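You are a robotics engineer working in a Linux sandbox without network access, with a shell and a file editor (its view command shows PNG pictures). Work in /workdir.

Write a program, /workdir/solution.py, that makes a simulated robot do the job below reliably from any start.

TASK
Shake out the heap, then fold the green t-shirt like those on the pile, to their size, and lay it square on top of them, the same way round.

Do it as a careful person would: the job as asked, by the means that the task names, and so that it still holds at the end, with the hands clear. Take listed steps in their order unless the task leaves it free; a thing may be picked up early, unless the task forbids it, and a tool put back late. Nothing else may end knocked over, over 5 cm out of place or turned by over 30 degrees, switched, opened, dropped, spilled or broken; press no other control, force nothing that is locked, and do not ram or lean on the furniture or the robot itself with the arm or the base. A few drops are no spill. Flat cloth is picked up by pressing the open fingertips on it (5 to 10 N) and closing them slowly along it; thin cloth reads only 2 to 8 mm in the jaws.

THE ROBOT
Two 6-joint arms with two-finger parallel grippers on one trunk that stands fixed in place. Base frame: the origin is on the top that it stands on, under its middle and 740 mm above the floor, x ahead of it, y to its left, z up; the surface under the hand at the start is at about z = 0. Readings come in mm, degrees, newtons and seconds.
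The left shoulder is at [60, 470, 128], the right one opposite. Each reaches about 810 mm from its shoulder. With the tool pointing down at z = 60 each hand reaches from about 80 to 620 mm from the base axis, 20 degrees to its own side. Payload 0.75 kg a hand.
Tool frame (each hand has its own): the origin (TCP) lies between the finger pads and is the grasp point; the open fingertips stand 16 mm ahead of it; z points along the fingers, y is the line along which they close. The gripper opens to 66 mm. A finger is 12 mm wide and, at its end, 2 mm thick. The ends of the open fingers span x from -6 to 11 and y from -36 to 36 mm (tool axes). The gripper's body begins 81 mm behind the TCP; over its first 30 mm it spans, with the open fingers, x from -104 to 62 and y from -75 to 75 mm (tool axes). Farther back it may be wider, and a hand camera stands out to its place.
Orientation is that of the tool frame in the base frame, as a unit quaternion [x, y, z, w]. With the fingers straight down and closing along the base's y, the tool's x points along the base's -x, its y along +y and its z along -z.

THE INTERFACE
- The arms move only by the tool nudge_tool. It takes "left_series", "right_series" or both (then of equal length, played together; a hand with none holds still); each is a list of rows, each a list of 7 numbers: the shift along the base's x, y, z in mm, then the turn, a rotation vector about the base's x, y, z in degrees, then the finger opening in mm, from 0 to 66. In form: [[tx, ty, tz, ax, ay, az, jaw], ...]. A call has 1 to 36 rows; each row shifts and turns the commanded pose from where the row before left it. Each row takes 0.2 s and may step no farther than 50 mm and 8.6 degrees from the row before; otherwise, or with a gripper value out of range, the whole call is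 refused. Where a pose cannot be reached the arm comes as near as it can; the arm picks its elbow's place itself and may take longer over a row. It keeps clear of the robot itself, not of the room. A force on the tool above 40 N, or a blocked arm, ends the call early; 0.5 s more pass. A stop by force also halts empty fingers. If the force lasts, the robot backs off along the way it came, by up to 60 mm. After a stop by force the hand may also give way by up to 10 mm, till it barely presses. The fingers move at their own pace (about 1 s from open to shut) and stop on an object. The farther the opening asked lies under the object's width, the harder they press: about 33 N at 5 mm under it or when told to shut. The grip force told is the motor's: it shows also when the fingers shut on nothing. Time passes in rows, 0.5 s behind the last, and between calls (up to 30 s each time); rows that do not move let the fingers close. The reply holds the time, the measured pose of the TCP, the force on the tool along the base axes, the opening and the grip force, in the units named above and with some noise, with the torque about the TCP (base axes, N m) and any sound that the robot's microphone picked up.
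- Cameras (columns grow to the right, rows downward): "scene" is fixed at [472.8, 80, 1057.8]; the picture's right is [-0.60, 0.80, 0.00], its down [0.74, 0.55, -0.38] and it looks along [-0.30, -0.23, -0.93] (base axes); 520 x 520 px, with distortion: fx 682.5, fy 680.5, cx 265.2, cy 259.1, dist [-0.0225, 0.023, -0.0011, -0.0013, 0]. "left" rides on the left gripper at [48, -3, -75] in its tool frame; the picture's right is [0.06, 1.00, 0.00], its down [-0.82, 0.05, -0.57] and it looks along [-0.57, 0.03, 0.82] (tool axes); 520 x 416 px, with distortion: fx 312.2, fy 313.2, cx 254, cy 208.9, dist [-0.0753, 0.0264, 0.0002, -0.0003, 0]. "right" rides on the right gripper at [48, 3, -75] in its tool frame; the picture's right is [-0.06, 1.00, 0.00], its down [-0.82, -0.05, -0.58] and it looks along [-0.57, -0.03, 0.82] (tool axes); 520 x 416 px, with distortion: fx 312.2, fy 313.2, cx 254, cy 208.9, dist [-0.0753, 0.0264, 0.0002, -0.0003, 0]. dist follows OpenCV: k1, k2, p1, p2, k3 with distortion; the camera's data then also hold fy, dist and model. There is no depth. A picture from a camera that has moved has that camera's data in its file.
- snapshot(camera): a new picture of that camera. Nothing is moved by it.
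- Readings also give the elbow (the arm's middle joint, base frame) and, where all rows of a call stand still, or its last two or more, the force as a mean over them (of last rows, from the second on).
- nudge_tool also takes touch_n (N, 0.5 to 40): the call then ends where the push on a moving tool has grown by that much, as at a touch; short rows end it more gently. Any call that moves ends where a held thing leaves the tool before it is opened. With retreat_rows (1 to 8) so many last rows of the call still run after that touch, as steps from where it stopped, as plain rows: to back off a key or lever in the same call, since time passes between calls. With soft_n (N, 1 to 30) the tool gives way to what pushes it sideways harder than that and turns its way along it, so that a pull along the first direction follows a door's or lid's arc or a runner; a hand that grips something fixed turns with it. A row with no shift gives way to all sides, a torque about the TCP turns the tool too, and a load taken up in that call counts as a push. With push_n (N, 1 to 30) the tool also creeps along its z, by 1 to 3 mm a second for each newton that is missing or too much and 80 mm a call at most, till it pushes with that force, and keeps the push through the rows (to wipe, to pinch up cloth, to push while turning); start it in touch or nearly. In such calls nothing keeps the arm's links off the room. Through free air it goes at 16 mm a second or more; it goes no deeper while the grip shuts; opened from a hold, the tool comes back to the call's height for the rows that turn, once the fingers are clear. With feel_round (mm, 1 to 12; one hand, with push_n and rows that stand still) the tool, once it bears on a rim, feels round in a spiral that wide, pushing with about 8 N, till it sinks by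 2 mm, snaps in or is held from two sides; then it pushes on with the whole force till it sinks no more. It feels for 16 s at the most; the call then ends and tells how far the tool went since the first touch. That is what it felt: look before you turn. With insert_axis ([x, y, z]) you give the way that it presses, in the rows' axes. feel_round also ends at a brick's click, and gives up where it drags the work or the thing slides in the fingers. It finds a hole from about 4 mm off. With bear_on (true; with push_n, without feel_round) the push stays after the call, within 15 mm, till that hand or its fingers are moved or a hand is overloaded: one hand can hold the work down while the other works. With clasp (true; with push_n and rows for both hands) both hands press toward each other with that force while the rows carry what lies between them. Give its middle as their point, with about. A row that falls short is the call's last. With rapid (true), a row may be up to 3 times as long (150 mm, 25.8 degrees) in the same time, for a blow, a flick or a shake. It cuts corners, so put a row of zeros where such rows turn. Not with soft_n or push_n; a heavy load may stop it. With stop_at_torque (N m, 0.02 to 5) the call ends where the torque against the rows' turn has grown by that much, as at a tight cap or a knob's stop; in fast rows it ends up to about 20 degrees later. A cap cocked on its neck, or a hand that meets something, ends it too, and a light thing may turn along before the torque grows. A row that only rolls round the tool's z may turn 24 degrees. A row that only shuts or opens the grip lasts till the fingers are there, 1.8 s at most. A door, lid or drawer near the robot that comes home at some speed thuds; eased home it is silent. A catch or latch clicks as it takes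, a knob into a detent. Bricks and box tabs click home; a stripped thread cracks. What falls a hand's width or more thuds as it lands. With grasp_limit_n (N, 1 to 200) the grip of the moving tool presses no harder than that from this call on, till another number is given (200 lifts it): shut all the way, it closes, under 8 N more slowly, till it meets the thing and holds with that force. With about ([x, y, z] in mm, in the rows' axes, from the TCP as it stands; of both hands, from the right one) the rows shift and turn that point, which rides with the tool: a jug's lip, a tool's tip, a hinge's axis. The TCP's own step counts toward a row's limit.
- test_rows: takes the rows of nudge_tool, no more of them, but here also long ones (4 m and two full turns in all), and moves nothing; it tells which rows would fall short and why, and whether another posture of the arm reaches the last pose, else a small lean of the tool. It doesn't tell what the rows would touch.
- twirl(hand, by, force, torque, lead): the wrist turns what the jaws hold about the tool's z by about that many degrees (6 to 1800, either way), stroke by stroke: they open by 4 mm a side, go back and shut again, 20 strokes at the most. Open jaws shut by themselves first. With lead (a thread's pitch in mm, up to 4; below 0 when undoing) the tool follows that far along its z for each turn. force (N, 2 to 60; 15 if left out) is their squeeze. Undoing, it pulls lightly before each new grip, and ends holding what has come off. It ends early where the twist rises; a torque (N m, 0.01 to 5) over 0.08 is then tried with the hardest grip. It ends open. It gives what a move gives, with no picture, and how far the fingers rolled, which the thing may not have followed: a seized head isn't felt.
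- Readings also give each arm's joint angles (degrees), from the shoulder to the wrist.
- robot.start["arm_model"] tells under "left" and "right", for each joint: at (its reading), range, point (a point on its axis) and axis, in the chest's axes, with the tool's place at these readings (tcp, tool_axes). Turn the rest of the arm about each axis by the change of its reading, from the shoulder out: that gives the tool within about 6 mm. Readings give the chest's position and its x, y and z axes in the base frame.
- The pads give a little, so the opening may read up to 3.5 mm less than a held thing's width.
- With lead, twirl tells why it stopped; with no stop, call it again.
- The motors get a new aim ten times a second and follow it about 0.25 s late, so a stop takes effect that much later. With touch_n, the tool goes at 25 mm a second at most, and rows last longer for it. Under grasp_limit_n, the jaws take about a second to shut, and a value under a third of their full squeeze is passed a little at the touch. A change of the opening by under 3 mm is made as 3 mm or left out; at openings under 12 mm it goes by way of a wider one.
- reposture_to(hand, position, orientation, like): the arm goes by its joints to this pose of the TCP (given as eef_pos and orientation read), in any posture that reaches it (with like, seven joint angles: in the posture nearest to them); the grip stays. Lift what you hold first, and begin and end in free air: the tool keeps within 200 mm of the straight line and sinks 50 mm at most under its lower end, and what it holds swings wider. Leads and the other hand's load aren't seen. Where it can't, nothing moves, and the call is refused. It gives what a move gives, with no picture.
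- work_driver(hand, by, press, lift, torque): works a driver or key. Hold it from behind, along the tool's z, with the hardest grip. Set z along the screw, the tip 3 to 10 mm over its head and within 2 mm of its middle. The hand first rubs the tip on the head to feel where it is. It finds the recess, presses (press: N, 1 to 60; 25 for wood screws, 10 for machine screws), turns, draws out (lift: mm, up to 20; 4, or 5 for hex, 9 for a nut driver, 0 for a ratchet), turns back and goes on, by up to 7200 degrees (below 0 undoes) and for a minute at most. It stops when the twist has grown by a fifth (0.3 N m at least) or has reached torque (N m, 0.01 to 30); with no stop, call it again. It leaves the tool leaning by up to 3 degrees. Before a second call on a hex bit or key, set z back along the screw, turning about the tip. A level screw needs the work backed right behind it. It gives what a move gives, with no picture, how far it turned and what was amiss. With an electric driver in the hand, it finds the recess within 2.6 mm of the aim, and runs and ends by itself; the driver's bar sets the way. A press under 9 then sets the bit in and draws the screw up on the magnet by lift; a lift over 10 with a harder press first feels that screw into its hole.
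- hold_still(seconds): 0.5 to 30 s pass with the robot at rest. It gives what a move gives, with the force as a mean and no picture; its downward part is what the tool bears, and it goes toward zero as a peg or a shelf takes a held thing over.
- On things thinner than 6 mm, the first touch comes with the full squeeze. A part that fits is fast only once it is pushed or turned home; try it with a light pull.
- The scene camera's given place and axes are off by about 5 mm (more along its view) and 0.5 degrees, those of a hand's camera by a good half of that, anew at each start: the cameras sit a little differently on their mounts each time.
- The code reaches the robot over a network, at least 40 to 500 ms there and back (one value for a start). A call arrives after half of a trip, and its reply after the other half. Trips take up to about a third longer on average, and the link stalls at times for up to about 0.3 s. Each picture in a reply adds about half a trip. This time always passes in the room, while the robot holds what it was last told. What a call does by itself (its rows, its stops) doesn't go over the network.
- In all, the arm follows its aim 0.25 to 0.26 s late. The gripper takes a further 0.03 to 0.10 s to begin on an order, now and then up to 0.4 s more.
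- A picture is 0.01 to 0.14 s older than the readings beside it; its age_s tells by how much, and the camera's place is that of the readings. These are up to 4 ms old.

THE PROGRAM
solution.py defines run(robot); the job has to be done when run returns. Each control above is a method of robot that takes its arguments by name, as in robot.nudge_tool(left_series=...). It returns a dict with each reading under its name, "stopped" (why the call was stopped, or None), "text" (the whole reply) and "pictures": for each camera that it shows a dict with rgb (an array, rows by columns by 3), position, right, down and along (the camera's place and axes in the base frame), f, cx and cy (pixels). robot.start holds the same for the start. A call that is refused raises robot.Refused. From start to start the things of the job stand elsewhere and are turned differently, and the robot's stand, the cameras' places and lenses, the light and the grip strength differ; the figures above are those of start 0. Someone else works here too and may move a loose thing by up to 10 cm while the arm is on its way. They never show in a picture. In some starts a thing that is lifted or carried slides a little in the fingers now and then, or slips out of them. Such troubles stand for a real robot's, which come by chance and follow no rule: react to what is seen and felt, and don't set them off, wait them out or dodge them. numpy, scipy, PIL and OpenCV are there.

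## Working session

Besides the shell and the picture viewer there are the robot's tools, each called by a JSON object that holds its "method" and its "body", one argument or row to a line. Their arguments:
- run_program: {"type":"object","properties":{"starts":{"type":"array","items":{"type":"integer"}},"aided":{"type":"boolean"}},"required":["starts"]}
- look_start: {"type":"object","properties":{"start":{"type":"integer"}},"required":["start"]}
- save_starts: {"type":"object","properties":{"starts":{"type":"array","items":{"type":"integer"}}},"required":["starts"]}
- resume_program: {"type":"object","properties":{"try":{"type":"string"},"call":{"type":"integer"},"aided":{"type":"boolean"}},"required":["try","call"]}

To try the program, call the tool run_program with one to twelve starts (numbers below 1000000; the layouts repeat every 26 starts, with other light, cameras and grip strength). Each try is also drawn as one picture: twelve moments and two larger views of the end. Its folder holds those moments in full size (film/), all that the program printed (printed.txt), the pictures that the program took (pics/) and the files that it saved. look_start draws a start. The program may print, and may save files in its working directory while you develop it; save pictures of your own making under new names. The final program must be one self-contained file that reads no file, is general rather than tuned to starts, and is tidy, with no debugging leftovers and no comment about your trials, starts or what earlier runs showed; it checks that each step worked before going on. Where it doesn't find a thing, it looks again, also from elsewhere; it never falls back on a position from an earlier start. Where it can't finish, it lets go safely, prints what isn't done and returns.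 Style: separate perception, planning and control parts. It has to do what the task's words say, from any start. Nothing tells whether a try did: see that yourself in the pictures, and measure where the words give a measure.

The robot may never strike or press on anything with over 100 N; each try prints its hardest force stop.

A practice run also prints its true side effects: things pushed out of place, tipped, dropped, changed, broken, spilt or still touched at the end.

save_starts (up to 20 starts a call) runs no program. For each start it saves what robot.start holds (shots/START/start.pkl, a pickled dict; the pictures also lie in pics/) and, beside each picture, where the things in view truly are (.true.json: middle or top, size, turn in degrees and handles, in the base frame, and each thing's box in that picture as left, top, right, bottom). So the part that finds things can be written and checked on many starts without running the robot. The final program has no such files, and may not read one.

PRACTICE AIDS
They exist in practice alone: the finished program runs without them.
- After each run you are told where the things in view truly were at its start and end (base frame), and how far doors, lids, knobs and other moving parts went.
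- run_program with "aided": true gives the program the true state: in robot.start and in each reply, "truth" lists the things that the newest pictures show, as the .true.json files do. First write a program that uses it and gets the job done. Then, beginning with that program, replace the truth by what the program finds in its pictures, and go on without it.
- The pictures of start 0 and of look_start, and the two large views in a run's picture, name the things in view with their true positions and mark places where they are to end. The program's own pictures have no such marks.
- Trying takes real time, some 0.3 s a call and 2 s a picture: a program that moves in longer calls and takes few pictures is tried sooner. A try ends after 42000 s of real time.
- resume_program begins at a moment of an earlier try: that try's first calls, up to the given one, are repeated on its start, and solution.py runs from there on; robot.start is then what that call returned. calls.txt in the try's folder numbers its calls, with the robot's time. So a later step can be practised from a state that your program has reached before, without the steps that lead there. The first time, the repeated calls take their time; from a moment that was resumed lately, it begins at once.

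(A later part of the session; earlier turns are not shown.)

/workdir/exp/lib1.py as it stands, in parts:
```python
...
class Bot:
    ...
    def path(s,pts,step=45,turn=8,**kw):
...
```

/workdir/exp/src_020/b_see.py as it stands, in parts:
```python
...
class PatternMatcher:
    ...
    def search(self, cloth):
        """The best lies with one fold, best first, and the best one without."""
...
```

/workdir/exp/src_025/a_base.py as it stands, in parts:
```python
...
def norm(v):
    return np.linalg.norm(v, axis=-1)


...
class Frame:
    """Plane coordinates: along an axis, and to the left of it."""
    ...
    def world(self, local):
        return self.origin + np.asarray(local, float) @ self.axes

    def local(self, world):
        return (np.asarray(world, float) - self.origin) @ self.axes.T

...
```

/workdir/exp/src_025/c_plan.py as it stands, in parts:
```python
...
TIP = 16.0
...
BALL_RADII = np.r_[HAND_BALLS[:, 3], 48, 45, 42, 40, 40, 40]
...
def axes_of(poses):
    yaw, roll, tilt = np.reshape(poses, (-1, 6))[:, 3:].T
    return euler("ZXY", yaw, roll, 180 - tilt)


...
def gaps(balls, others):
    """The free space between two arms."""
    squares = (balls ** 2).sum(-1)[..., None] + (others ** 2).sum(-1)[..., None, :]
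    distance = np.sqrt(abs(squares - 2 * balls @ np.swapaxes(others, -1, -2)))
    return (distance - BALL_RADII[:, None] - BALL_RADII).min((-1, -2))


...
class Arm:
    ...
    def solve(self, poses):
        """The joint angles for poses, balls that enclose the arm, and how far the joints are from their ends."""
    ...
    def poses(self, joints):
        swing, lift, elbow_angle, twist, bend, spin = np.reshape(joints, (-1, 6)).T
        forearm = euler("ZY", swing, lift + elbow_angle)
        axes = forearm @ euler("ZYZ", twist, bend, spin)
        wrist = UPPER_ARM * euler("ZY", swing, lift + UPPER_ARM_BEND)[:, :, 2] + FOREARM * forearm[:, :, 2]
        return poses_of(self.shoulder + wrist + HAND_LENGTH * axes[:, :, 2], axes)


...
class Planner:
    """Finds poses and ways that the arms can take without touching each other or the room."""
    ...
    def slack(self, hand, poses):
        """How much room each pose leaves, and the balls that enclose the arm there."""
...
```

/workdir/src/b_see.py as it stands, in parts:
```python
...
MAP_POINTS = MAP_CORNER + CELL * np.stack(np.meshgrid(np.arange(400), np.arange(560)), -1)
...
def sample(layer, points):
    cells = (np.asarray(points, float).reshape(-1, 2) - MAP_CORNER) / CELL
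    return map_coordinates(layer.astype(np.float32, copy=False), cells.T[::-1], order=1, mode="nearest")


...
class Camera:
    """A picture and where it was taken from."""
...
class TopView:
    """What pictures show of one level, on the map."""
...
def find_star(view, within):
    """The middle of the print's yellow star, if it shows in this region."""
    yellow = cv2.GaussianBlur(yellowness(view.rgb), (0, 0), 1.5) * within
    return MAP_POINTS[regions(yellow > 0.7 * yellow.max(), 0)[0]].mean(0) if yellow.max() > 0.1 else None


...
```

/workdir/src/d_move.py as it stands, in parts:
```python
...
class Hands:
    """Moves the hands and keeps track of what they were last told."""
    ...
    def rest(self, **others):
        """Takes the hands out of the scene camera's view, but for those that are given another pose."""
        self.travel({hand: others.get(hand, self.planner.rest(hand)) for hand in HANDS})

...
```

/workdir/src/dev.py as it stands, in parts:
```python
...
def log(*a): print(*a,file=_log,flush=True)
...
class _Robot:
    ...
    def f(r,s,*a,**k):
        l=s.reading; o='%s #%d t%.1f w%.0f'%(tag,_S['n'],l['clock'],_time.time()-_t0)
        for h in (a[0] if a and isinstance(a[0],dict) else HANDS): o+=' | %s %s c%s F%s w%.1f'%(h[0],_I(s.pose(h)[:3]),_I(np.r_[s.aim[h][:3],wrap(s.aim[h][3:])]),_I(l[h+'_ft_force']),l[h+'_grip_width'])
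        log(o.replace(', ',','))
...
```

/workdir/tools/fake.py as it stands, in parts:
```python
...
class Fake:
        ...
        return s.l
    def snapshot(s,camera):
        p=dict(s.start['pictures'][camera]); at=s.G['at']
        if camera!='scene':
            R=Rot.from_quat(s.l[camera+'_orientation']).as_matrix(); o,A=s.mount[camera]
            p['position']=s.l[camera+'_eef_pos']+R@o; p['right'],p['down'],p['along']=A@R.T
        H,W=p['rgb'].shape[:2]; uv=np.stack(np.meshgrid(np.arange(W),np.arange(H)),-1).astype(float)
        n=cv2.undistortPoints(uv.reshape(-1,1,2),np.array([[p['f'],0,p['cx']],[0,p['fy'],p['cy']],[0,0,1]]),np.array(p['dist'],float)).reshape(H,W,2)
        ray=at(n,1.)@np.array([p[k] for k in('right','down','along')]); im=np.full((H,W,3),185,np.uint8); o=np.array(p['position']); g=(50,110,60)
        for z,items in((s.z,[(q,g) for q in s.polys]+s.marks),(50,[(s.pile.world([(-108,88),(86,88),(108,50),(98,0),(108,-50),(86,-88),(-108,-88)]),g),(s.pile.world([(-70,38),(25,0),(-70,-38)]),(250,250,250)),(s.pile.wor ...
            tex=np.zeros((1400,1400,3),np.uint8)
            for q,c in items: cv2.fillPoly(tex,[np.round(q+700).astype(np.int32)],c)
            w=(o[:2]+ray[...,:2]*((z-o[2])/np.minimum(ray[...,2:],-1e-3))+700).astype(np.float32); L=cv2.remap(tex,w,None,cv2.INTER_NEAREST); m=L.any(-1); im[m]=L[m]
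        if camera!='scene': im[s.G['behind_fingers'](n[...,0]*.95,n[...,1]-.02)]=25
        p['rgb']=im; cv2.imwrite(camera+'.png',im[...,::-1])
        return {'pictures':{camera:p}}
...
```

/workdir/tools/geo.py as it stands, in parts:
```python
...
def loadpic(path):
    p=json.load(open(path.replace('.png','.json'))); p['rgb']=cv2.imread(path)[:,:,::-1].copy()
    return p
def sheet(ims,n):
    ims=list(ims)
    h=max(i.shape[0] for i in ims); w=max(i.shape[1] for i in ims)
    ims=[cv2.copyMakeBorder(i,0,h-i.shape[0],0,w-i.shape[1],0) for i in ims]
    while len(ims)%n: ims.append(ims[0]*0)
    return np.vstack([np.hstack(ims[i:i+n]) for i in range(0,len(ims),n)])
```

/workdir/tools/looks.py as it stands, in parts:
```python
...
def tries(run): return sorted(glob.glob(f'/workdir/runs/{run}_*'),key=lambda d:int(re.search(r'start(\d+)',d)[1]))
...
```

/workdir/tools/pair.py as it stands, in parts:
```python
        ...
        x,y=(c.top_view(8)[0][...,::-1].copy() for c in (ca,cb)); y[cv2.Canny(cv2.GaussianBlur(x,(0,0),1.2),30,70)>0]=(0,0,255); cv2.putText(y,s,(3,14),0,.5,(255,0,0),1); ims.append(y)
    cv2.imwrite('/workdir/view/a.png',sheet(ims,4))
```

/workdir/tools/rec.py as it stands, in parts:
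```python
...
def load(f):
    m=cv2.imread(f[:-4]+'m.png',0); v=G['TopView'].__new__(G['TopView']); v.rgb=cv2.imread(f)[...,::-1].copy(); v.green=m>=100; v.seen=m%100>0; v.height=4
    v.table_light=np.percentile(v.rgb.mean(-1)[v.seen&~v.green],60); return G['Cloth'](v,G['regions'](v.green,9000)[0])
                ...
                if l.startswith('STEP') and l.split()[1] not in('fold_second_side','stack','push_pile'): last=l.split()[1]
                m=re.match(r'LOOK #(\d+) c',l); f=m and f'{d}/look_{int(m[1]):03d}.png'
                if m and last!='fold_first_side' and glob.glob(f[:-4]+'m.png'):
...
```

```bash
cd /workdir/tools; cat > lay.py <<'E'
"""lay.py runs: where the hands and the cloth were at the end of the lay, in the true pile's frame"""
import sys,glob,re,ast,numpy as np
I=lambda v:np.round(np.array(v,float)).astype(int).tolist()
for run in sys.argv[1:]:
  for d in sorted(glob.glob(f'/workdir/runs/{run}_*'),key=lambda d:int(d.split('start')[1])):
    t=open(d+'/log.txt').read()
    if 'TOP #' not in t: continue
    a,b=t.split('TOP #',1)
    close=ast.literal_eval(re.findall(r'PILE close (\[.*?\])',a)[-1]); ca=float(re.findall(r'PILE close \[.*?\] (\S+)',a)[-1])
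    (c,an)=ast.literal_eval(re.findall(r'PILE close .* true (.*)',a)[-1]); u=np.radians(an); R=np.array([[np.cos(u),np.sin(u)],[-np.sin(u),np.cos(u)]]); L=lambda p:(np.array(p)[...,:2]-c)@R.T
    hs=[[ast.literal_eval(x) for x in re.findall(r'[lr] (\[.*?\])',l)] for l in re.findall(r'carry #.*',a)]
    hang=re.findall(r'HANG (.*) own .* neck (.*)',a); K=np.array(ast.literal_eval(hang[-1][0])); n=ast.literal_eval(hang[-1][1])[0]
    off=[ast.literal_eval(x) for x in re.findall(r'offset #\d+ \[.*?\] (\[.*?\])',a)[-2:]]
    m=re.search(r'neck (\[.*?\]) open .* corners (.*) sides',b); N=L(ast.literal_eval(m[1])); C=L(ast.literal_eval(m[2])); F=C[np.argsort(C[:,0])[:2]]; F=F[np.argsort(F[:,1])]
    h=L(hs[-1]); h=h[np.argsort(h[:,1])]
    print(run,d.split('start')[1].rjust(2),'close',I(L(close)),I((ca-an+180)%360-180),'hands',I(h),'neck-h',n[:2],'off',I(np.array(off)@R.T),'| neck',I(N),'fold',I(F),'star',re.findall(r'CROSS.*star (.*)',a)[-1])
E
python lay.py 024 026 | sed 's/, /,/g'; sed -n '/^def register/,/^class Cloth/p' ../src/b_see.py
```

```text
024  1 close [15,-9] 0 hands [[-75,-58],[-74,42]] neck-h [190,-1] off [[-16,-1],[-22,9]] | neck [105,-11] fold [[-113,-92],[-106,83]] star [-154,-9]
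024  2 close [-7,4] -1 hands [[-98,-45],[-94,55]] neck-h [-191,2] off [[-10,-16],[-3,-2]] | neck [89,-5] fold [[-122,-72],[-126,75]] star [-152,-5]
024  4 close [-3,8] -2 hands [[-92,-48],[-88,52]] neck-h [-180,-16] off [[-12,11],[-5,15]] | neck [86,12] fold [[-127,-71],[-113,93]] star [-148,-14]
024  7 close [2,-1] 1 hands [[-80,-60],[-86,48]] neck-h [202,-4] off [[2,-2],[9,-5]] | neck [109,-7] fold [[-125,-87],[-102,93]] star [-146,-7]
024  8 close [-7,0] -5 hands [[-96,-55],[-84,45]] neck-h [200,11] off [[1,-2],[3,-3]] | neck [98,-19] fold [[-130,-74],[-106,100]] star [-146,-16]
024 11 close [-1,-8] 1 hands [[-91,-56],[-84,45]] neck-h [-186,5] off [[-4,-19],[4,-9]] | neck [98,-23] fold [[-105,-94],[-111,58]] star [-150,3]
024 14 close [7,4] -1 hands [[-85,-54],[-78,66]] neck-h [-184,-35] off [[1,-15],[7,-15]] | neck [99,34] fold [[-104,-72],[-117,96]] star [-154,-3]
024 18 close [-1,-2] -3 hands [[-95,-62],[-88,59]] neck-h [-192,-11] off [[-7,-3],[-12,-10]] | neck [95,5] fold [[-114,-91],[-111,84]] star [-155,-5]
024 19 close [-2,15] 1 hands [[-77,-36],[-95,59]] neck-h [185,-20] off [[6,10],[16,-2]] | neck [99,25] fold [[-100,-70],[-111,97]] star [-150,-2]
024 21 close [-20,3] -1 hands [[-108,-55],[-107,50]] neck-h [194,-6] off [[-21,9],[1,-4]] | neck [85,-8] fold [[-124,-84],[-131,99]] star [-148,-8]
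026  6 close [-1,-6] 2 hands [[-83,-62],[-88,42]] neck-h [-192,6] off [[4,8],[-5,9]] | neck [100,-3] fold [[-96,-96],[-123,68]] star [-150,3]
026  9 close [7,7] -1 hands [[-79,-47],[-75,60]] neck-h [-177,-19] off [[-7,-15],[5,-18]] | neck [96,20] fold [[-96,-69],[-111,88]] star [-148,-7]
026 10 close [3,18] -4 hands [[-83,-25],[-75,84]] neck-h [-181,14] off [[2,0],[11,6]] | neck [102,4] fold [[-97,-58],[-85,108]] star [-145,3]
026 13 close [1,-3] 1 hands [[-87,-59],[-81,46]] neck-h [-201,-8] off [[0,-5],[5,-16]] | neck [112,-10] fold [[-107,-90],[-107,61]] star [-157,-9]
026 14 close [6,3] -1 hands [[-81,-50],[-74,58]] neck-h [-193,-10] off [[-2,-15],[4,-8]] | neck [109,9] fold [[-102,-77],[-103,91]] star [-150,-7]
026 15 close [3,1] -1 hands [[-81,-61],[-81,49]] neck-h [175,28] off [[6,-7],[10,-9]] | neck [89,20] fold [[-125,-104],[-125,90]] star [-148,-16]
026 21 close [-19,2] -1 hands [[-103,-54],[-94,49]] neck-h [184,6] off [[-23,7],[-1,-4]] | neck [78,-9] fold [[-118,-98],[-147,75]] star [-146,-8]
026 22 close [6,-8] 4 hands [[-75,-79],[-82,34]] neck-h [-180,-11] off [[6,7],[3,5]] | neck [97,5] fold [[-103,-103],[-116,73]] star [-148,-5]
026 23 close [-1,9] -4 hands [[-89,-33],[-79,75]] neck-h [-172,15] off [[10,-3],[9,-3]] | neck [85,-11] fold [[-111,-75],[-102,101]] star [-149,7]
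026 24 close [-3,-2] 0 hands [[-86,-50],[-78,55]] neck-h [-179,3] off [[-3,0],[1,9]] | neck [90,-9] fold [[-114,-79],[-120,79]] star [-146,2]
def register(camera, tip, view, focus):
    """Corrects a hand camera's pose so that the cloth's edges in its picture match the view.

    Returns where the fingertips are on the map less where they are read, and the share of the
    edges near the focus that agree.
    """
    rays = camera.cloth_edge_rays()
    rays = rays[rays[:, 2] < -0.45 * norm(rays)]
    distance, seen = view.edge_distance(), grow(view.seen, -8)

    def pose(change):
        turn = Rotation.from_rotvec(change[3:], degrees=True).as_matrix()
        return tip + change[:3] + turn @ (camera.position - tip), turn

    def ground(change, rays):
        position, turn = pose(change)
        turned = rays @ turn.T
        return (position + turned * ((view.height - position[2]) / turned[:, 2:]))[:, :2]

    points = ground(np.zeros(6), rays)
    scope = max(170.0, camera.position[2])
    usable = (norm(points - focus) < scope) & (sample(seen, points) > 0.5)
    rays, points = rays[usable], points[usable]
    if len(rays) < 12:
        return None, 0.0
    weight = np.exp(-norm(points - focus) / (0.4 * scope)) + 0.05
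    weight *= 60 / weight.sum()
    spread = np.array([14, 14, 5, 3.5, 3.5, 3.5])

    def misfit(change):
        error = sample(distance, ground(change, rays)) / 2.5
        return np.r_[np.sign(error) * np.sqrt(weight * np.log1p(error ** 2)), change / spread]

    shifts = np.array(list(itertools.product(range(-36, 37, 4), repeat=2)), float)
    errors = sample(distance, points + shifts[:, None]).reshape(len(shifts), -1)
    coarse = np.minimum(abs(errors), 14) @ weight + 0.04 * norm(shifts) ** 2
    starts = [np.zeros(6), np.r_[shifts[np.argmin(coarse)], 0, 0, 0, 0]]
    best = min((least_squares(misfit, s + 0.01, x_scale=spread, diff_step=None, max_nfev=40) for s in starts),
               key=lambda result: result.cost).x
    agreement = (abs(sample(distance, ground(best, rays))) < 6) @ weight / weight.sum()
    camera.position, turn = pose(best)
    camera.axes = camera.axes @ turn.T
    return best[:3], agreement
```

```bash
cd /workdir/tools; cat looks.py; sed -n '1,/^def register/p' ../src/b_see.py | head -235
```

```text
"""helper: the shirts seen at each LOOK of a run's tries (scene picture only)"""
import sys,glob,re,pickle,json
from geo import loadpic,sheet
exec(''.join(open(f).read() for f in sorted(glob.glob('/workdir/src/?_*.py'))))
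I=lambda v:np.round(v).astype(int).tolist()
def tries(run): return sorted(glob.glob(f'/workdir/runs/{run}_*'),key=lambda d:int(re.search(r'start(\d+)',d)[1]))
def looks(d,height=6):
    t=open(d+'/log.txt').read(); x,y,a=map(float,re.search(r'PILE close \[(-?\d+), (-?\d+)\] (-?[\d.]+)',t).groups())
    f=Frame((x,y),a)
    class P: pile=Box(f.world([(110,91),(-110,91),(-110,-91),(110,-91)]),a)
    eyes=Eyes(None,P); out=[]; prev=None
    for p in sorted(glob.glob(d+'/pics/*scene.png'))[2:]:
        v=eyes.table_view(Camera(loadpic(p),False),height); r=regions(v.green,9000)
        if r and (prev is None or area(prev^r[0])>2500): out.append((p[-13:-10],Cloth(v,r[0]))); prev=r[0]
    return P.pile,out
# ----------------------------------------------------------------------------- perception

CELL = 2.0
MAP_CORNER = np.array([-160.0, -560.0])
MAP_POINTS = MAP_CORNER + CELL * np.stack(np.meshgrid(np.arange(400), np.arange(560)), -1)


def disc(radius):
    size = 2 * int(round(radius / CELL)) + 1
    return cv2.getStructuringElement(cv2.MORPH_ELLIPSE, (size, size))


def grow(mask, radius):
    """Widens a map region, or shrinks it for a negative radius."""
    operation = cv2.dilate if radius > 0 else cv2.erode
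    return operation(mask.astype(np.uint8), disc(abs(radius))) > 0


def area(mask):
    return mask.sum() * CELL ** 2


def regions(mask, least):
    """The connected parts of a map region that have at least this area, largest first."""
    _, labels, stats, _ = cv2.connectedComponentsWithStats(mask.astype(np.uint8))
    sizes = stats[1:, cv2.CC_STAT_AREA] * CELL ** 2
    return [labels == i + 1 for i in np.argsort(-sizes) if sizes[i] >= least]


def outline_of(mask):
    contours, _ = cv2.findContours(mask.astype(np.uint8), cv2.RETR_EXTERNAL, cv2.CHAIN_APPROX_NONE)
    return MAP_CORNER + CELL * max(contours, key=cv2.contourArea)[:, 0]


def region_of(polygon):
    mask = np.zeros(MAP_POINTS.shape[:2], np.uint8)
    cv2.fillPoly(mask, [np.round((polygon - MAP_CORNER) / CELL).astype(np.int32)], 1)
    return mask > 0


def sample(layer, points):
    cells = (np.asarray(points, float).reshape(-1, 2) - MAP_CORNER) / CELL
    return map_coordinates(layer.astype(np.float32, copy=False), cells.T[::-1], order=1, mode="nearest")


def is_green(rgb):
    r, g, b = np.moveaxis(rgb.astype(np.float32), -1, 0)
    rest = (r + b) / 2
    return ((g - rest) > 0.11 * (g + rest + 15)) & (g > r)


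def yellowness(rgb):
    r, g, b = np.moveaxis(rgb.astype(np.float32), -1, 0)
    return (np.minimum(r, g) - b) / (r + g + b + 30)


def behind_fingers(u, v):
    """Whether the open fingers hide these normalised points of a hand camera's picture."""
    return (v > -0.29 + 0.28 * (abs(u) - 0.3)) & (abs(u) > 0.26 + 0.26 * (v + 0.25))


class Camera:
    """A picture and where it was taken from."""

    def __init__(self, picture, on_hand):
        self.rgb, self.on_hand = np.asarray(picture["rgb"]), on_hand
        self.position = np.array(picture["position"], float)
        self.axes = np.array([picture[k] for k in ("right", "down", "along")], float)
        self.focal = np.array([picture["f"], picture.get("fy", picture["f"])], float)
        self.centre = np.array([picture["cx"], picture["cy"]], float)
        self.distortion = np.array(picture.get("dist", [0] * 5), float)

    def top_view(self, height):
        """The picture laid on the map at this height, and which cells it shows."""
        local = (at(MAP_POINTS, height) - self.position) @ self.axes.T
        depth = np.maximum(local[..., 2], 1e-3)
        u, v = np.clip(local[..., 0] / depth, -2, 2), np.clip(local[..., 1] / depth, -2, 2)
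        k1, k2, p1, p2, k3 = self.distortion
        r2 = u * u + v * v
        gain = 1 + r2 * (k1 + r2 * (k2 + r2 * k3))
        bent = np.stack([u * gain + 2 * p1 * u * v + p2 * (r2 + 2 * u * u),
                         v * gain + 2 * p2 * u * v + p1 * (r2 + 2 * v * v)], -1)
        pixels = (self.centre + self.focal * bent).astype(np.float32)
        shown = ((pixels > 1) & (pixels < np.array(self.rgb.shape[1::-1]) - 2)).all(-1) & (r2 < 2)
        if self.on_hand:
            shown &= ~behind_fingers(u, v) & (norm(MAP_POINTS - self.position[:2]) < 2 * (self.position[2] - height))
        return cv2.remap(self.rgb, pixels, None, cv2.INTER_LINEAR), shown

    def cloth_edge_rays(self):
        """Directions to points on the edges of green cloth."""
        green = is_green(cv2.GaussianBlur(self.rgb, (0, 0), 1.2)).astype(np.uint8)
        green = cv2.morphologyEx(cv2.morphologyEx(green, cv2.MORPH_OPEN, np.ones((3, 3))), cv2.MORPH_CLOSE, np.ones((9, 9)))
        contours, _ = cv2.findContours(green, cv2.RETR_LIST, cv2.CHAIN_APPROX_NONE)
        pixels = np.vstack([np.zeros((1, 2))] + [c[::3, 0] for c in contours if cv2.contourArea(c) > 1500])
        matrix = np.array([[self.focal[0], 0, self.centre[0]], [0, self.focal[1], self.centre[1]], [0, 0, 1]])
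        flat = cv2.undistortPoints(pixels[:, None], matrix, self.distortion)[:, 0]
        inside = ((pixels > 5) & (pixels < np.array(self.rgb.shape[1::-1]) - 6)).all(-1)
        return at(flat[inside & ~behind_fingers(1.08 * flat[:, 0], flat[:, 1] + 0.02)], 1.0) @ self.axes


class TopView:
    """What pictures show of one level, on the map."""

    def __init__(self, camera, height=2.0):
        self.height = height
        self.rgb, shown = camera.top_view(height)
        self.green = grow(grow(is_green(self.rgb) & shown, -2), 2)
        light = self.rgb.mean(-1)
        bare = shown & ~self.green
        self.table_light = np.percentile(light[bare], 60) if bare.any() else 255.0
        self.seen = shown & ~grow(grow(bare & (light < 0.42 * self.table_light), -4), 6)

    def fill_from(self, other):
        new = other.seen & ~grow(self.seen, -6)
        self.rgb[new], self.green[new] = other.rgb[new], other.green[new]
        self.seen |= new

    def edge_distance(self):
        """Distance to the edge of the green, negative inside."""
        inside = self.green.astype(np.uint8)
        distance = cv2.distanceTransform(1 - inside, cv2.DIST_L2, 5) - cv2.distanceTransform(inside, cv2.DIST_L2, 5)
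        return cv2.GaussianBlur(np.clip(distance, -500, 500) * CELL, (0, 0), 1)


def find_star(view, within):
    """The middle of the print's yellow star, if it shows in this region."""
    yellow = cv2.GaussianBlur(yellowness(view.rgb), (0, 0), 1.5) * within
    return MAP_POINTS[regions(yellow > 0.7 * yellow.max(), 0)[0]].mean(0) if yellow.max() > 0.1 else None


class Cloth:
    """One green thing in a top view: its region, outline and print."""

    def __init__(self, view, green):
        self.view = view
        closed = region_of(outline_of(grow(grow(green, 34), -34)))
        self.print = np.zeros_like(green)
        light = view.rgb.mean(-1)
        for gap in regions(closed & ~green & view.seen, 500):
            rim = grow(gap, 4) & ~gap
            if green[rim].mean() > 0.68 and np.percentile(light[gap], 60) > 0.9 * view.table_light:
                self.print |= gap
        self.star = find_star(view, grow(closed, -6))
        self.outline = outline_of(green | grow(self.print, 2))
        self.mask = region_of(self.outline)
        self.centre = MAP_POINTS[self.mask].mean(0)
        self.hidden = MAP_POINTS[grow(self.mask, 8) & ~self.mask & ~view.seen]

    def extreme(self, towards, near=None, within=np.inf):
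        """The point of the outline that lies farthest in a direction, if need be near a place."""
        points = self.outline
        if near is not None:
            distance = norm(points - near)
            points = points[distance <= max(within, distance.min() + 10)]
        reach = points @ towards
        return points[reach > reach.max() - 1.5].mean(0)

    def collar(self, angle):
        """A frame between the tips of the collar, if they show about this way from the print's star."""
        frame = Frame(self.star, angle)
        for _ in range(2):
            left, right = (self.extreme(frame.along, frame.world((COLLAR_AHEAD, side * COLLAR_ASIDE)), 38) for side in (1, -1))
            middle = (left + right) / 2
            frame = Frame(self.star, heading(unit(middle - self.star) + direction(heading(left - right) - 90)))
        return Frame(middle, angle) if 85 < norm(left - right) < 128 and 52 < norm(middle - self.star) < 100 else None

    def end(self, frame, across, way):
        """Where a line beside the frame's axis leaves the cloth, ahead or behind."""
        local = frame.local(self.outline)
        miss = abs(local[:, 1] - across)
        return frame.world((way * (way * local[miss < miss.min() + 3, 0]).max(), across))

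    def long_edge(self, angle, side):
        """A frame on the line that touches this side of the cloth near both of its ends."""
        for _ in range(2):
            frame = Frame(self.centre, angle)
            along, across = frame.local(self.outline).T
            ends = [self.outline[np.argmax(np.where(zone, side * across, -np.inf))]
                    for zone in (along < along.min() + 110, along > along.max() - 130)]
            angle = heading(ends[1] - ends[0])
        return Frame(np.mean(ends, 0), angle)

    def inward(self, point, radius=36):
        """The direction from a point of the outline into the cloth."""
        nearby = MAP_POINTS[self.mask]
        return unit(nearby[norm(nearby - point) < radius].mean(0) - point)

    def tips(self):
        """The corners of the outline and how sharp they are (0 to 1)."""
        kernel = disc(22).astype(np.float32)
        cover = sample(cv2.filter2D(self.mask.astype(np.float32), -1, kernel / kernel.sum()), self.outline)
        found = []
        for i in np.argsort(cover):
            if cover[i] < 0.47 and all(norm(self.outline[i] - p) > 30 for p, _ in found):
                found.append((self.outline[i], min(1.0, (0.53 - cover[i]) / 0.25)))
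        return found

    def diagonal(self):
        """The two sharp corners that lie farthest apart, the left one first."""
        tips = self.tips() + [(self.extreme(towards), 0) for towards in direction(np.array([90, -90]))]
        pair = max(itertools.combinations(tips, 2), key=lambda p: norm(p[0][0] - p[1][0]) + 40 * (p[0][1] + p[1][1]))
        return sorted((point for point, _ in pair), key=lambda point: -point[1])

    def upward(self):
        """The direction in which the print's tree points to its star."""
        printed = MAP_POINTS[grow(self.mask, -4) & ~self.view.green & (norm(MAP_POINTS - self.star) < 40)]
        return unit((self.star - printed).sum(0))

    def sleeve_tips(self):
        """Two corners that lie like the sleeves' tips on both sides of the star, the left one first; or None."""
        if self.star is None:
            return None
        tips = [point for point, _ in self.tips() if -60 < norm(point - self.star) - SLEEVE_OUT < 35]
        pairs = [(a, b) for a, b in itertools.combinations(tips, 2)
                 if unit(a - self.star) @ unit(b - self.star) < -0.8 and abs(unit(a - b) @ self.upward()) < 0.5]
        pair = max(pairs, key=lambda p: norm(p[0] - p[1]), default=None)
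        return pair and sorted(pair, key=lambda point: -point[1])

    def hem(self, chest):
        """A frame on the middle of the hem, if that lies open and straight behind a frame on the chest."""
        left, right = (self.extreme(unit(side * chest.across - 1.3 * chest.along)) for side in (1, -1))
        hem = Frame((left + right) / 2, heading(left - right) - 90)
        ahead, aside = chest.local(hem.origin)
        fits = abs(norm(left - right) - HEM_WIDTH) < 35 and abs(aside) < 70 and ahead < -65
        return hem if fits and abs(hem.local(self.end(hem, 0, -1))[0]) < 25 else None

    def tee(self):
        """The sleeves' tips, the left one first, and a frame on the hem, if the outline is that of a T; or None."""
        tips = sorted((point for point, _ in self.tips()), key=lambda point: -point[1])
        for left, right in sorted(itertools.combinations(tips, 2), key=lambda pair: -norm(pair[0] - pair[1])):
            for turn in (-90, 90) if abs(norm(left - right) - 2 * SLEEVE_OUT + 10) < 45 else ():
                chest = Frame((left + right) / 2, heading(left - right) + turn)
                hem = self.hem(chest)
                if hem and abs(wrap(hem.angle - chest.angle)) < 15 and abs(hem.local(chest.origin)[1]) < 35:
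                    return (left, right), hem
```

```bash
cd /workdir/tools; cat > /tmp/t3.py <<'E'
import sys; sys.path.insert(0,'/workdir/tools')
from looks import *
import ast,os
ims=[]
for run in('024','026'):
  for d in tries(run):
    t=open(d+'/log.txt').read().split('TOP #')[0]
    if 'CROSS' not in t: continue
    t=t[:t.rindex('CROSS')]; n=int(re.findall(r'LOOK #(\d+)',t)[-1]); (c,an)=ast.literal_eval(re.findall(r'PILE close .* true (.*)',t)[-1])
    calls=[l.split() for l in open(d+'/calls.txt')]; k=sum(l[3]=='snapshot' for l in calls[:n])
    ps=[p for p in sorted(glob.glob(d+'/pics/*scene.png')) if int(os.path.basename(p)[:3])<=k]; p=ps[-1]
    cam=Camera(loadpic(p),False); v=TopView(cam,50); f=Frame(c,an)
    star=find_star(v,v.seen&(norm(MAP_POINTS-f.world((27,0)))<50))
    ring=f.world([(x,y) for x in np.linspace(-110,110,9) for y in(-91,91)]+[(x,y) for y in np.linspace(-91,91,8) for x in(-110,110)])
    print(run,d.split('start')[1],c,'seen %.2f'%sample(v.seen,ring).mean(),None if star is None else I(f.local(star)), 'high',re.findall(r'PILE #\d+ \((\[.*?\], \S+)',t)[-1],an)
    im=cv2.resize(cam.rgb[...,::-1],None,fx=.45,fy=.45,interpolation=cv2.INTER_AREA); cv2.putText(im,run+'/'+d.split('start')[1],(3,14),0,.5,(0,0,255),1); ims.append(im)
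cv2.imwrite('/workdir/view/a.png',sheet(ims,8))
E
python /tmp/t3.py
```

```text
024 1 [80, -240] seen 1.00 [15, 5] high [106, -265], -10.2, -10.0
024 2 [293, 265] seen 1.00 [21, 8] high [322, 266], 173.0, 174.0
024 4 [319, 248] seen 1.00 [26, -11] high [329, 248], -171.5, -169.0
024 7 [202, -261] seen 1.00 [28, 0] high [201, -262], -4.8, -6.0
024 8 [32, -204] seen 1.00 [25, -4] high [23, -187], 3.1, 8.0
024 11 [310, 281] seen 0.88 None high [311, 295], 167.8, 167.0
024 14 [342, 272] seen 1.00 None high [344, 287], -178.4, -177.0
024 18 [321, 259] seen 1.00 [23, -18] high [340, 255], -172.4, -169.0
024 19 [133, -251] seen 1.00 [32, 10] high [136, -221], -0.0, -1.0
024 21 [53, -236] seen 1.00 [10, 2] high [24, -233], 8.1, 9.0
024 22 [397, 239] seen 0.50 None high [395, 238], 168.7, 165.0
026 6 [296, 243] seen 1.00 [24, -17] high [289, 256], -162.5, -165.0
026 8 [32, -204] seen 1.00 [25, -4] high [23, -187], 3.2, 8.0
026 9 [329, 292] seen 1.00 [29, -5] high [318, 282], 174.1, 175.0
026 10 [343, 279] seen 1.00 [39, -13] high [330, 267], 165.3, 169.0
026 13 [317, 267] seen 0.41 None high [338, 272], 178.6, 178.0
026 14 [343, 257] seen 1.00 None high [343, 270], 178.2, 179.0
026 15 [167, -267] seen 1.00 [28, -6] high [176, -254], -4.6, -4.0
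026 21 [53, -236] seen 1.00 [10, 3] high [24, -234], 8.1, 9.0
026 22 [398, 244] seen 0.50 None high [395, 244], 168.7, 165.0
026 23 [278, 294] seen 1.00 [28, 1] high [261, 309], 167.0, 171.0
026 24 [363, 242] seen 1.00 None high [372, 255], 171.6, 172.0
```

View /workdir/view/a.png

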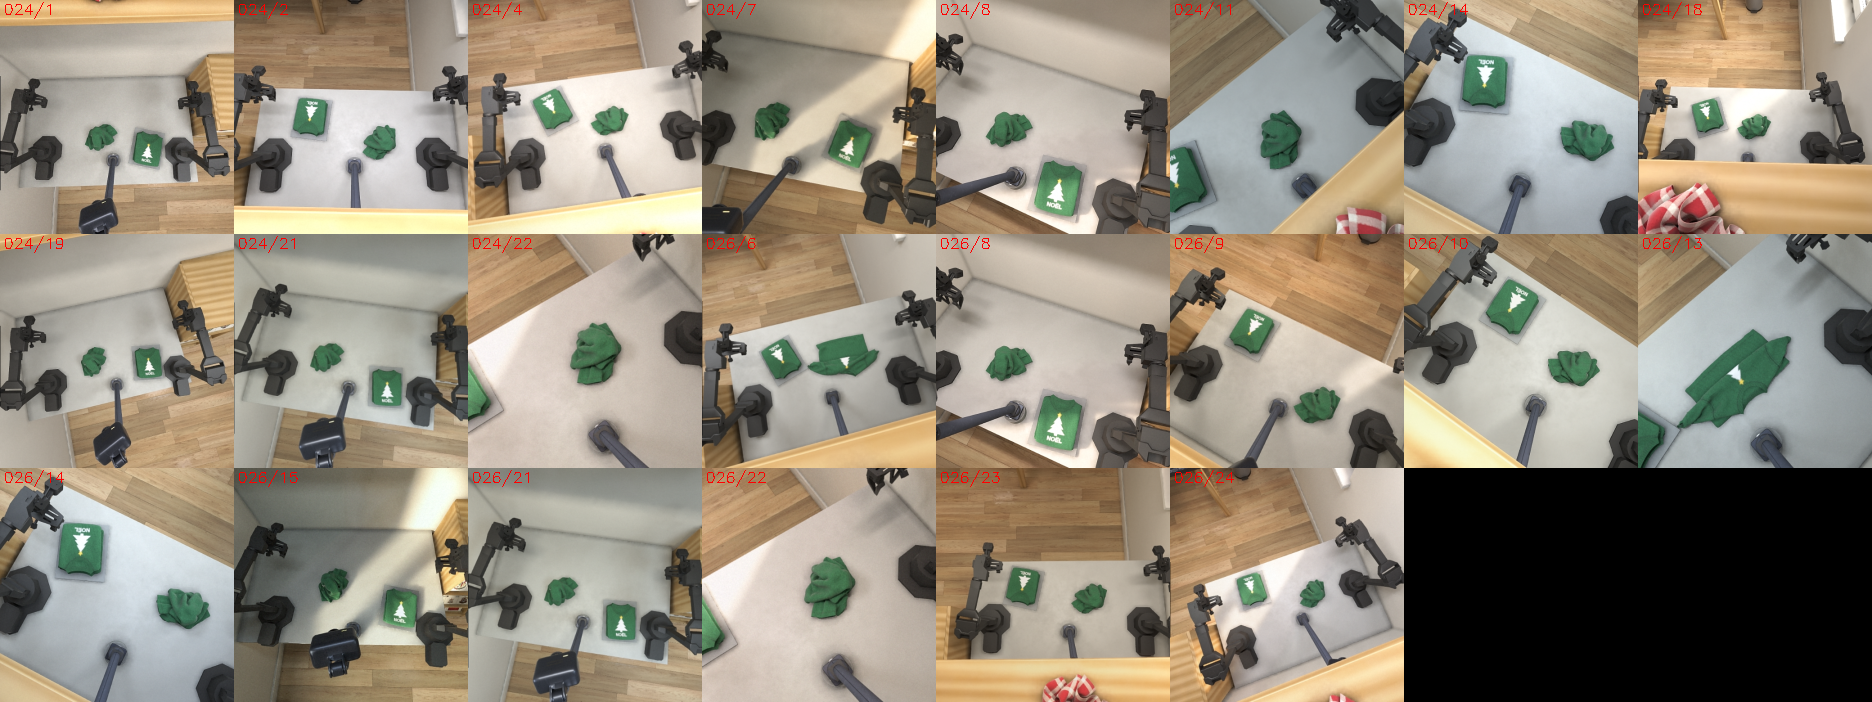

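```bash
cd /workdir/runs; grep -c "meet the robot" 02[0-6]_*/log.txt | grep -v ":0"; grep -h -B1 -A1 "meet the robot" 02[0-5]_*/log.txt | grep -v HANG | cut -c1-170 | awk '!/meet/ || !(n++%6)' | head -30; cat > /tmp/t2.py <<'E'
import sys,pickle; sys.path.insert(0,'/workdir/tools')
src=''.join(open('/workdir/src/'+f+'.py').read() for f in('a_base','b_see','c_plan','c_ways','d_move','e_task')); exec(src)
st=pickle.load(open('/workdir/shots/8/start.pkl','rb')); P=Planner(st); A=P.arms['right']
for p in [(-18,-269,94,-87,43,-39),(-30,-269,88,-87,40,-46),(-68,-270,70,-87,24,-46)]:
    j,b,s=A.solve(p); print(np.round(j),np.round(b[0,6:12]-A.shoulder).tolist(),s,P.slack('right',p)[0])
print(st['arm_model']['right']['range'])
E
python /tmp/t2.py; grep -rn "test_rows" ../exp/*.py ../tools/*.py | head -5 | cut -c1-220
```

```text
021_start1/log.txt:8
021_start41/log.txt:8
021_start6/log.txt:1
024_start19/log.txt:2
025_start2/log.txt:1
025_start6/log.txt:3
026_start8/log.txt:11
  plan cost 49.2 cpu 0.1 ('r', [111, -401, 80, 0, -44], [113, -389, 80, 0, -44])
     ! right hand out of reach, approached as far as the arm can: row 1 (row 1: the arm would meet the robot's body; short by 11.0 mm and 0.0 degrees)
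     ! right hand out of reach, approached as far as the arm can: row 1 (row 1: the arm would meet the robot's body; short by 11.0 mm and 0.0 degrees)
SETBACK in pat : a pose was out of reach
--
  plan cost 21.0 cpu 0.2 ('r', [199, -408, 85, 0, 11], [200, -396, 85, 12, 11])
     ! right hand out of reach, approached as far as the arm can: row 1 (row 1: the arm would meet the robot's body; short by 11.0 mm and 0.0 degrees)
SETBACK in pat : a pose was out of reach
--
carry #36 t78.6 w1476 | r [140,-298,14] c[142,-297,16,90,24,22] F[3,0,-1] w3.9 | l [147,72,13] c[142,73,15,60,-12,-22] F[2,-1,2] w2.7
let_go #39 t82.1 w1568 | r [113,-311,86] c[118,-311,89,90,36,22] F[0,1,-3] w15.9 | l [119,90,83] c[121,88,88,60,0,-22] F[-1,-1,-3] w14.7
--
     ! right hand out of reach, approached as far as the arm can: row 1 (row 1: the arm would meet the robot's body; short by 15.0 mm and 1.0 degrees)
carry #83 t176.9 w2899 | l [39,-190,84] c[39,-190,84,75,12,-38] F[0,12,-1] w6.9 | r [55,-286,82] c[55,-286,82,105,48,50] F[2,0,0] w6.4
--
carry #21 t48.9 w780 | l [176,128,12] c[175,127,14,-60,12,11] F[0,-1,2] w3.4 | r [174,-314,13] c[175,-315,14,-90,-24,-33] F[0,0,2] w3.8
let_go #24 t52.2 w875 | l [172,143,84] c[170,142,87,-60,12,11] F[0,0,-4] w15.6 | r [163,-328,84] c[166,-327,87,-90,-24,-33] F[0,1,-2] w16.0
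--
  plan cost 36.1 cpu 2.1 ('l', [195, 90, -97, 0, 0], [180, 101, -105, 12, 11]) ('r', [209, -338, 100, 0, 33], [180, -341, 90, 24, 33])
  offset #28 [195, 90] [4, -15] exp [6, -14] agree 0.87 [140, -112, 2]
  offset #29 [209, -338] [3, 3] exp [4, -2] agree 0.78 [140, -112, 2]
settle #31 t64.8 w708 | l [189,107,10] c[189,107,10,-97,0,0] F[0,-1,3] w38.0 | r [205,-343,20] c[205,-343,20,100,0,33] F[0,2,3] w37.6
[[162. -14. 150. -53.  77. -98.]] [[-143.0, 116.0, 40.0], [-165.0, 86.0, 66.0], [-185.0, 59.0, 89.0], [-115.0, 70.0, 13.0], [-102.0, 42.0, 1.0], [-150.0, 166.0, 45.0]] [38.18556168] [13.86791091]
[[167. -13. 153. -57.  75. -89.]] [[-143.0, 105.0, 29.0], [-162.0, 70.0, 54.0], [-178.0, 41.0, 75.0], [-114.0, 64.0, -3.0], [-100.0, 39.0, -18.0], [-154.0, 153.0, 39.0]] [34.29668901] [9.97750961]
[[167. -13. 152. -59.  64. -78.]] [[-160.0, 105.0, 24.0], [-171.0, 71.0, 54.0], [-181.0, 42.0, 79.0], [-140.0, 63.0, -14.0], [-131.0, 38.0, -32.0], [-168.0, 154.0, 37.0]] [35.21478716] [20.19440265]
[[-175.0, 175.0], [-104.0, 70.0], [0.0, 0.0], [2.0, 178.0], [-175.0, 175.0], [-105.0, 126.0], [-175.0, 175.0]]
```

```bash
cat > /tmp/t2.py <<'E'
import sys,pickle; sys.path.insert(0,'/workdir/tools')
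src=''.join(open('/workdir/src/'+f+'.py').read() for f in('a_base','b_see','c_plan','c_ways','d_move','e_task')); exec(src)
st=pickle.load(open('/workdir/shots/8/start.pkl','rb')); P=Planner(st); A=P.arms['right']
for p in [(-18,-269,94,-87,43,-39),(118,-311,89,90,36,22),(55,-286,82,105,48,50),(166,-327,87,-90,-24,-33),(175,-315,14,-90,-24,-33),(205,-343,20,100,0,33)]:
    j,b,s=A.solve(p); d=norm(b[0,:12,:2]-A.shoulder[:2])-BALL_RADII[:12]; i=np.argsort(d)[:2]; print(np.round(j[0]),[(int(k),int(d[k]),int(b[0,k,2])) for k in i],np.round(s),np.round(P.slack('right',p)[0]))
print(gaps(A.solve((55,-286,82,105,48,50))[1],P.arms['left'].solve((39,-190,84,75,12,-38))[1]))
E
python /tmp/t2.py; cd /workdir/runs;  grep -h "meet the robot" 021_start6/log.txt 024_start19/log.txt 025_start[26]/log.txt | cut -c1-30,60-150
```

```text
[162. -14. 150. -53.  77. -98.] [(10, 78, 128), (9, 108, 140)] [38.] [14.]
[ 24. -20. 147.  35.  80. -73.] [(11, 111, 153), (4, 114, 206)] [37.] [10.]
[ 20. -12. 162.  55.  80. -97.] [(11, 77, 104), (6, 85, 137)] [22.] [13.]
[  8. -23. 149.  37.  76.  89.] [(10, 100, 145), (5, 100, 195)] [34.] [21.]
[ 11.  -5. 153.  45.  58.  75.] [(10, 108, 72), (5, 115, 122)] [37.] [36.]
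[   4.  -16.  156.   43.   52. -127.] [(4, 92, 114), (8, 119, 201)] [29.] [27.]
[90.32788171]
     ! right hand out of reachm can: row 1 (row 1: the arm would meet the robot's body; short by 6.0 mm and 0.0 degrees)
     ! right hand out of reachm can: row 1 (row 1: the arm would meet the robot's body; short by 3.0 mm and 0.0 degrees)
     ! right hand out of reachm can: row 1 (row 1: the arm would meet the robot's body; short by 15.0 mm and 1.0 degrees)
     ! right hand out of reachm can: row 1 (row 1: the arm would meet the robot's body; short by 15.0 mm and 0.0 degrees)
     ! right hand out of reachm can: row 3 (row 3: the arm would meet the robot's body; short by 5.0 mm and 0.0 degrees)
     ! right hand out of reachm can: row 1 (row 1: the arm would meet the robot's body; short by 11.0 mm and 0.0 degrees)
     ! right hand out of reachm can: row 4 (row 4: the arm would meet the robot's body; short by 9.0 mm and 0.0 degrees)
```

```bash
cd /workdir; cp -r src exp/src_026; cat src/a_base.py src/b_see.py src/c_plan.py src/c_ways.py src/d_move.py > solution.py; cat >> solution.py <<'E'

def run(robot):
    import time,pickle
    P=Planner(robot.start); H=Hands(robot,P); H.rest(); A=P.arms['right']; rng=np.random.default_rng(1)
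    N=400000; poses=np.c_[rng.uniform(-120,300,N),rng.uniform(-470,-200,N),rng.uniform(0,300,N)**2/300,rng.uniform(-180,180,N),rng.uniform(-60,60,N),rng.uniform(-66,66,N)]
    j,b,s=A.solve(poses); d=(norm(b[:,:12,:2]-A.shoulder[:2])-BALL_RADII[:12]).min(1)
    ok=(s>-5)&(d>35)&(d<135); poses,j=poses[ok],j[ok]; j0=A.solve(H.aim['right'])[0][0]; out=[]; t0=time.time()
    for p,q in zip(poses,j):
        mid=q+(0,10,-45,0,0,0)
        way=A.poses(np.vstack([np.linspace(j0,mid,7),np.linspace(mid,q,4)[1:]])); ax=axes_of(way)
        rows=np.c_[np.diff(way[:,:3]-TIP*ax[:,:,2],axis=0),Rotation.from_matrix(ax[1:]@np.swapaxes(ax[:-1],1,2)).as_rotvec(degrees=True),np.full(len(way)-1,20)]
        try: t=robot.test_rows(right_series=rows.tolist())['text']
        except robot.Refused as e: t='REF '+str(e)
        out.append((p,t))
        if time.time()-t0>600 or len(out)>=3000: break
    pickle.dump(out,open('tests.pkl','wb')); print(len(out))
E
```

```text
(no output)
```

{"method": "run_program", "body": {
  "starts": [8],
  "aided": true
}}

```text
start 8: the program ran to its end; ended at 277 s after 1081 calls; force stops 0; side effects: none; picture: runs/027_start8/film.png
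truly, at the start (base frame, mm): green t-shirt middle [215.0, 146.0, 32.0], its own corners (two of the hem, then the upper outer ends) [[137.0, 137.0, 1.0], [209.0, 149.0, 1.0], [271.0, 51.0, 1.0], [156.0, 219.0, 1.0]], the middle of its top edge [301.0, 129.0, 5.0], 21% lying open
truly, at the end (base frame, mm): green t-shirt middle [215.0, 146.0, 32.0], its own corners (two of the hem, then the upper outer ends) [[137.0, 137.0, 1.0], [209.0, 149.0, 1.0], [271.0, 51.0, 1.0], [156.0, 219.0, 1.0]], the middle of its top edge [301.0, 129.0, 5.0], 21% lying open; advent wreath leaflet middle [293.0, -821.0, 93.0], turned -92.0 degrees; folded green t-shirt middle [32.0, -204.0, 39.0], turned -82.0 degrees; folded green t-shirt middle [44.0, -193.0, 18.0], turned -85.0 degrees; pile board middle [37.0, -199.0, 4.0], turned -84.0 degrees
1080
```

```bash
cat > /tmp/t2.py <<'E'
import sys,pickle,collections; sys.path.insert(0,'/workdir/tools')
src=''.join(open('/workdir/src/'+f+'.py').read() for f in('a_base','b_see','c_plan','c_ways','d_move','e_task')); exec(src)
st=pickle.load(open('/workdir/shots/8/start.pkl','rb')); P=Planner(st); A=P.arms['right']
T=pickle.load(open('/workdir/runs/027_start8/tests.pkl','rb'))
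print(collections.Counter(re.sub(r'[\d., ]*\d[\d., ]*',' N ',t)[:150] for p,t in T).most_common(6))
poses=np.array([p for p,t in T]); bad=np.array(["robot's body" in t for p,t in T]); j,b,s=A.solve(poses); sl=P.slack('right',poses)[0]
for lo,hi in((-99,-10),(-10,0),(0,10),(10,20),(20,30),(30,99)): m=(sl>=lo)&(sl<hi); print(lo,m.sum(),bad[m].mean().round(2))
import matplotlib; matplotlib.use('Agg'); import matplotlib.pyplot as plt
E
python /tmp/t2.py 2>&1 | cut -c1-1200
```

```text
[('every row is in reach', 615), ("right hand would fall short: row N (row N : the arm would meet the robot's body; short by N mm and N degrees; no clear posture reaches the last pose f", 408), ("right hand would fall short: row N (row N : the arm would meet the robot's body; short by N mm and N degrees; another posture of the arm reaches the l", 41), ('right hand would fall short: row N (row N : joint N at its end ( N is at the shoulder); short by N mm and N degrees; no clear posture reaches the last', 16)]
-99 548 0.44
-10 126 0.45
0 106 0.43
10 81 0.46
20 60 0.35
30 54 0.33
Traceback (most recent call last):
  File "/tmp/t2.py", line 8, in <module>
    import matplotlib; matplotlib.use('Agg'); import matplotlib.pyplot as plt
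    ^^^^^^^^^^^^^^^^^
ModuleNotFoundError: No module named 'matplotlib'
```

```bash
sed -i '/matplotlib/d; /^print(coll/d; /^for lo/d' /tmp/t2.py; cp /tmp/t2.py /tmp/t2base.py; cat >> /tmp/t2.py <<'E'
row=np.array([int((re.search(r'row (\d+)',t) or [0,0])[1]) for p,t in T]); print(collections.Counter(row[bad].tolist()))
print([t for p,t in T if 'body' in t][:2])
d=norm(b[:,:12,:2]-A.shoulder[:2])-BALL_RADII[:12]
F={**{f'j{i}':j[:,i] for i in range(6)},**{f'd{i}':d[:,i] for i in range(12)},**{f'z{i}':b[:,i,2] for i in range(12)},'dmin':d.min(1),'d3':(norm(b[:,:12]-A.shoulder)-BALL_RADII[:12]).min(1)}
from scipy.stats import mannwhitneyu
print(sorted([(round(abs(mannwhitneyu(v[bad],v[~bad])[0]/bad.sum()/(~bad).sum()-.5)+.5,2).item(),k) for k,v in F.items()])[::-1][:8])
E
python /tmp/t2.py | cut -c1-900
```

```text
Counter({9: 321, 6: 46, 8: 35, 5: 33, 7: 8, 4: 6})
["right hand would fall short: row 9 (row 9: the arm would meet the robot's body; short by 22.0 mm and 3.0 degrees; no clear posture reaches the last pose from here; it does with the tool turned by [-3.0, 6.0, -14.0] degrees about the base axes)", "right hand would fall short: row 9 (row 9: the arm would meet the robot's body; short by 25.0 mm and 3.0 degrees; no clear posture reaches the last pose from here; it does with the tool turned by [-12.0, -25.0, -11.0] degrees about the base axes)"]
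[(0.88, 'z9'), (0.88, 'z8'), (0.88, 'z7'), (0.88, 'z6'), (0.88, 'z3'), (0.87, 'z5'), (0.87, 'z2'), (0.87, 'z1')]
```

```bash
cp /tmp/t2base.py /tmp/t2.py; cat >> /tmp/t2.py <<'E'
row=np.array([int((re.search(r'row (\d+)',t) or [0,0])[1]) for p,t in T]); good=np.array([t.startswith('every') for p,t in T]); bad&=row>=8
d=norm(b[:,:12,:2]-A.shoulder[:2])-BALL_RADII[:12]; k=d.argmin(1); z=b[np.arange(len(k)),k,2]; dm=d.min(1)
print('z\\d ',*['%6d'%x for x in range(35,135,12)])
for zz in range(0,440,30): print('%4d'%zz,*['%3d/%-2d'%((m:=(z>=zz)&(z<zz+30)&(dm>=x)&(dm<x+12))[bad].sum(),m[good].sum()) for x in range(35,135,12)])
print('el\\bend',*['%6d'%x for x in range(20,125,12)])
for e in range(100,176,7): print('%7d'%e,*['%3d/%-2d'%((m:=(j[:,2]>=e)&(j[:,2]<e+7)&(j[:,4]>=x)&(j[:,4]<x+12))[bad].sum(),m[good].sum()) for x in range(20,125,12)])
E
python /tmp/t2.py | cut -c1-900
```

```text
z\d      35     47     59     71     83     95    107    119    131
   0   8/0    0/0    6/0    2/0    5/0    5/3    2/0    2/2    0/0 
  30   6/0    7/0    7/0    8/0    7/0    8/0    5/1    1/3    0/4 
  60   5/0   10/0   12/0    9/0    9/0   13/2   12/0    1/6    0/1 
  90   7/0   19/0   11/1   11/5   10/4    7/7    5/12   0/12   0/2 
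 120  12/1    8/5   10/4    3/6    9/5    2/11   5/6    4/12   0/1 
 150  11/4   12/1    7/7   10/5    3/13   2/8    2/16   0/13   0/5 
 180   5/3    5/9    4/5    3/11   5/7    0/9    1/11   0/11   1/5 
 210   4/3    1/7    0/12   0/12   0/9    0/12   0/9    0/12   0/4 
 240   1/4    2/8    0/4    0/6    1/8    0/11   0/9    0/11   0/3 
 270   0/7    0/11   0/4    0/6    0/5    0/6    0/5    0/5    0/5 
 300   0/8    0/6    0/3    0/2    0/7    0/7    0/12   0/4    0/2 
 330   0/3    0/7    0/2    0/5    0/9    0/4    0/5    0/3    0/0 
 360   0/1    0/5    0/4    0/4    0/5    0/4    0/1    0/1    0/1 
 390   0/1    0/2    0/2    0/1    0/2    0/3    0/2    0/5    0/0 
 420   0/2    0/2    0/1    0/0    0/2    0/2    0/0    0/1    0/2 
el\bend     20     32     44     56     68     80     92    104    116
    100   0/0    0/0    0/0    0/0    0/0    0/0    0/0    0/3    0/2 
    107   0/0    0/0    0/0    0/0    0/0    0/2    0/3    0/3    0/2 
    114   0/0    0/0    0/0    0/1    0/2    0/5    0/7    0/4    0/3 
    121   0/0    0/0    0/0    0/4    0/7    0/4    0/8    0/25   0/18
    128   0/0    0/1    0/1    0/5    0/8    4/21   5/25   1/25   0/7 
    135   0/1    0/0    0/2    0/14   6/22  23/38   9/36   2/24   1/4 
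    142   0/2    0/3    0/7   10/23  27/37  21/31   9/11   1/8    1/1 
    149   0/3    0/12   2/15  24/13  50/19  14/14   7/4    0/2    0/0 
    156   2/9   10/12  10/10  29/13  13/9    7/3    1/2    0/0    0/0 
    163   6/4    6/1   17/3   13/3    7/0    1/1    0/0    0/0    0/0 
    170   2/1    2/0    3/1    8/1    2/0    0/0    0/0    0/0    0/0 
```

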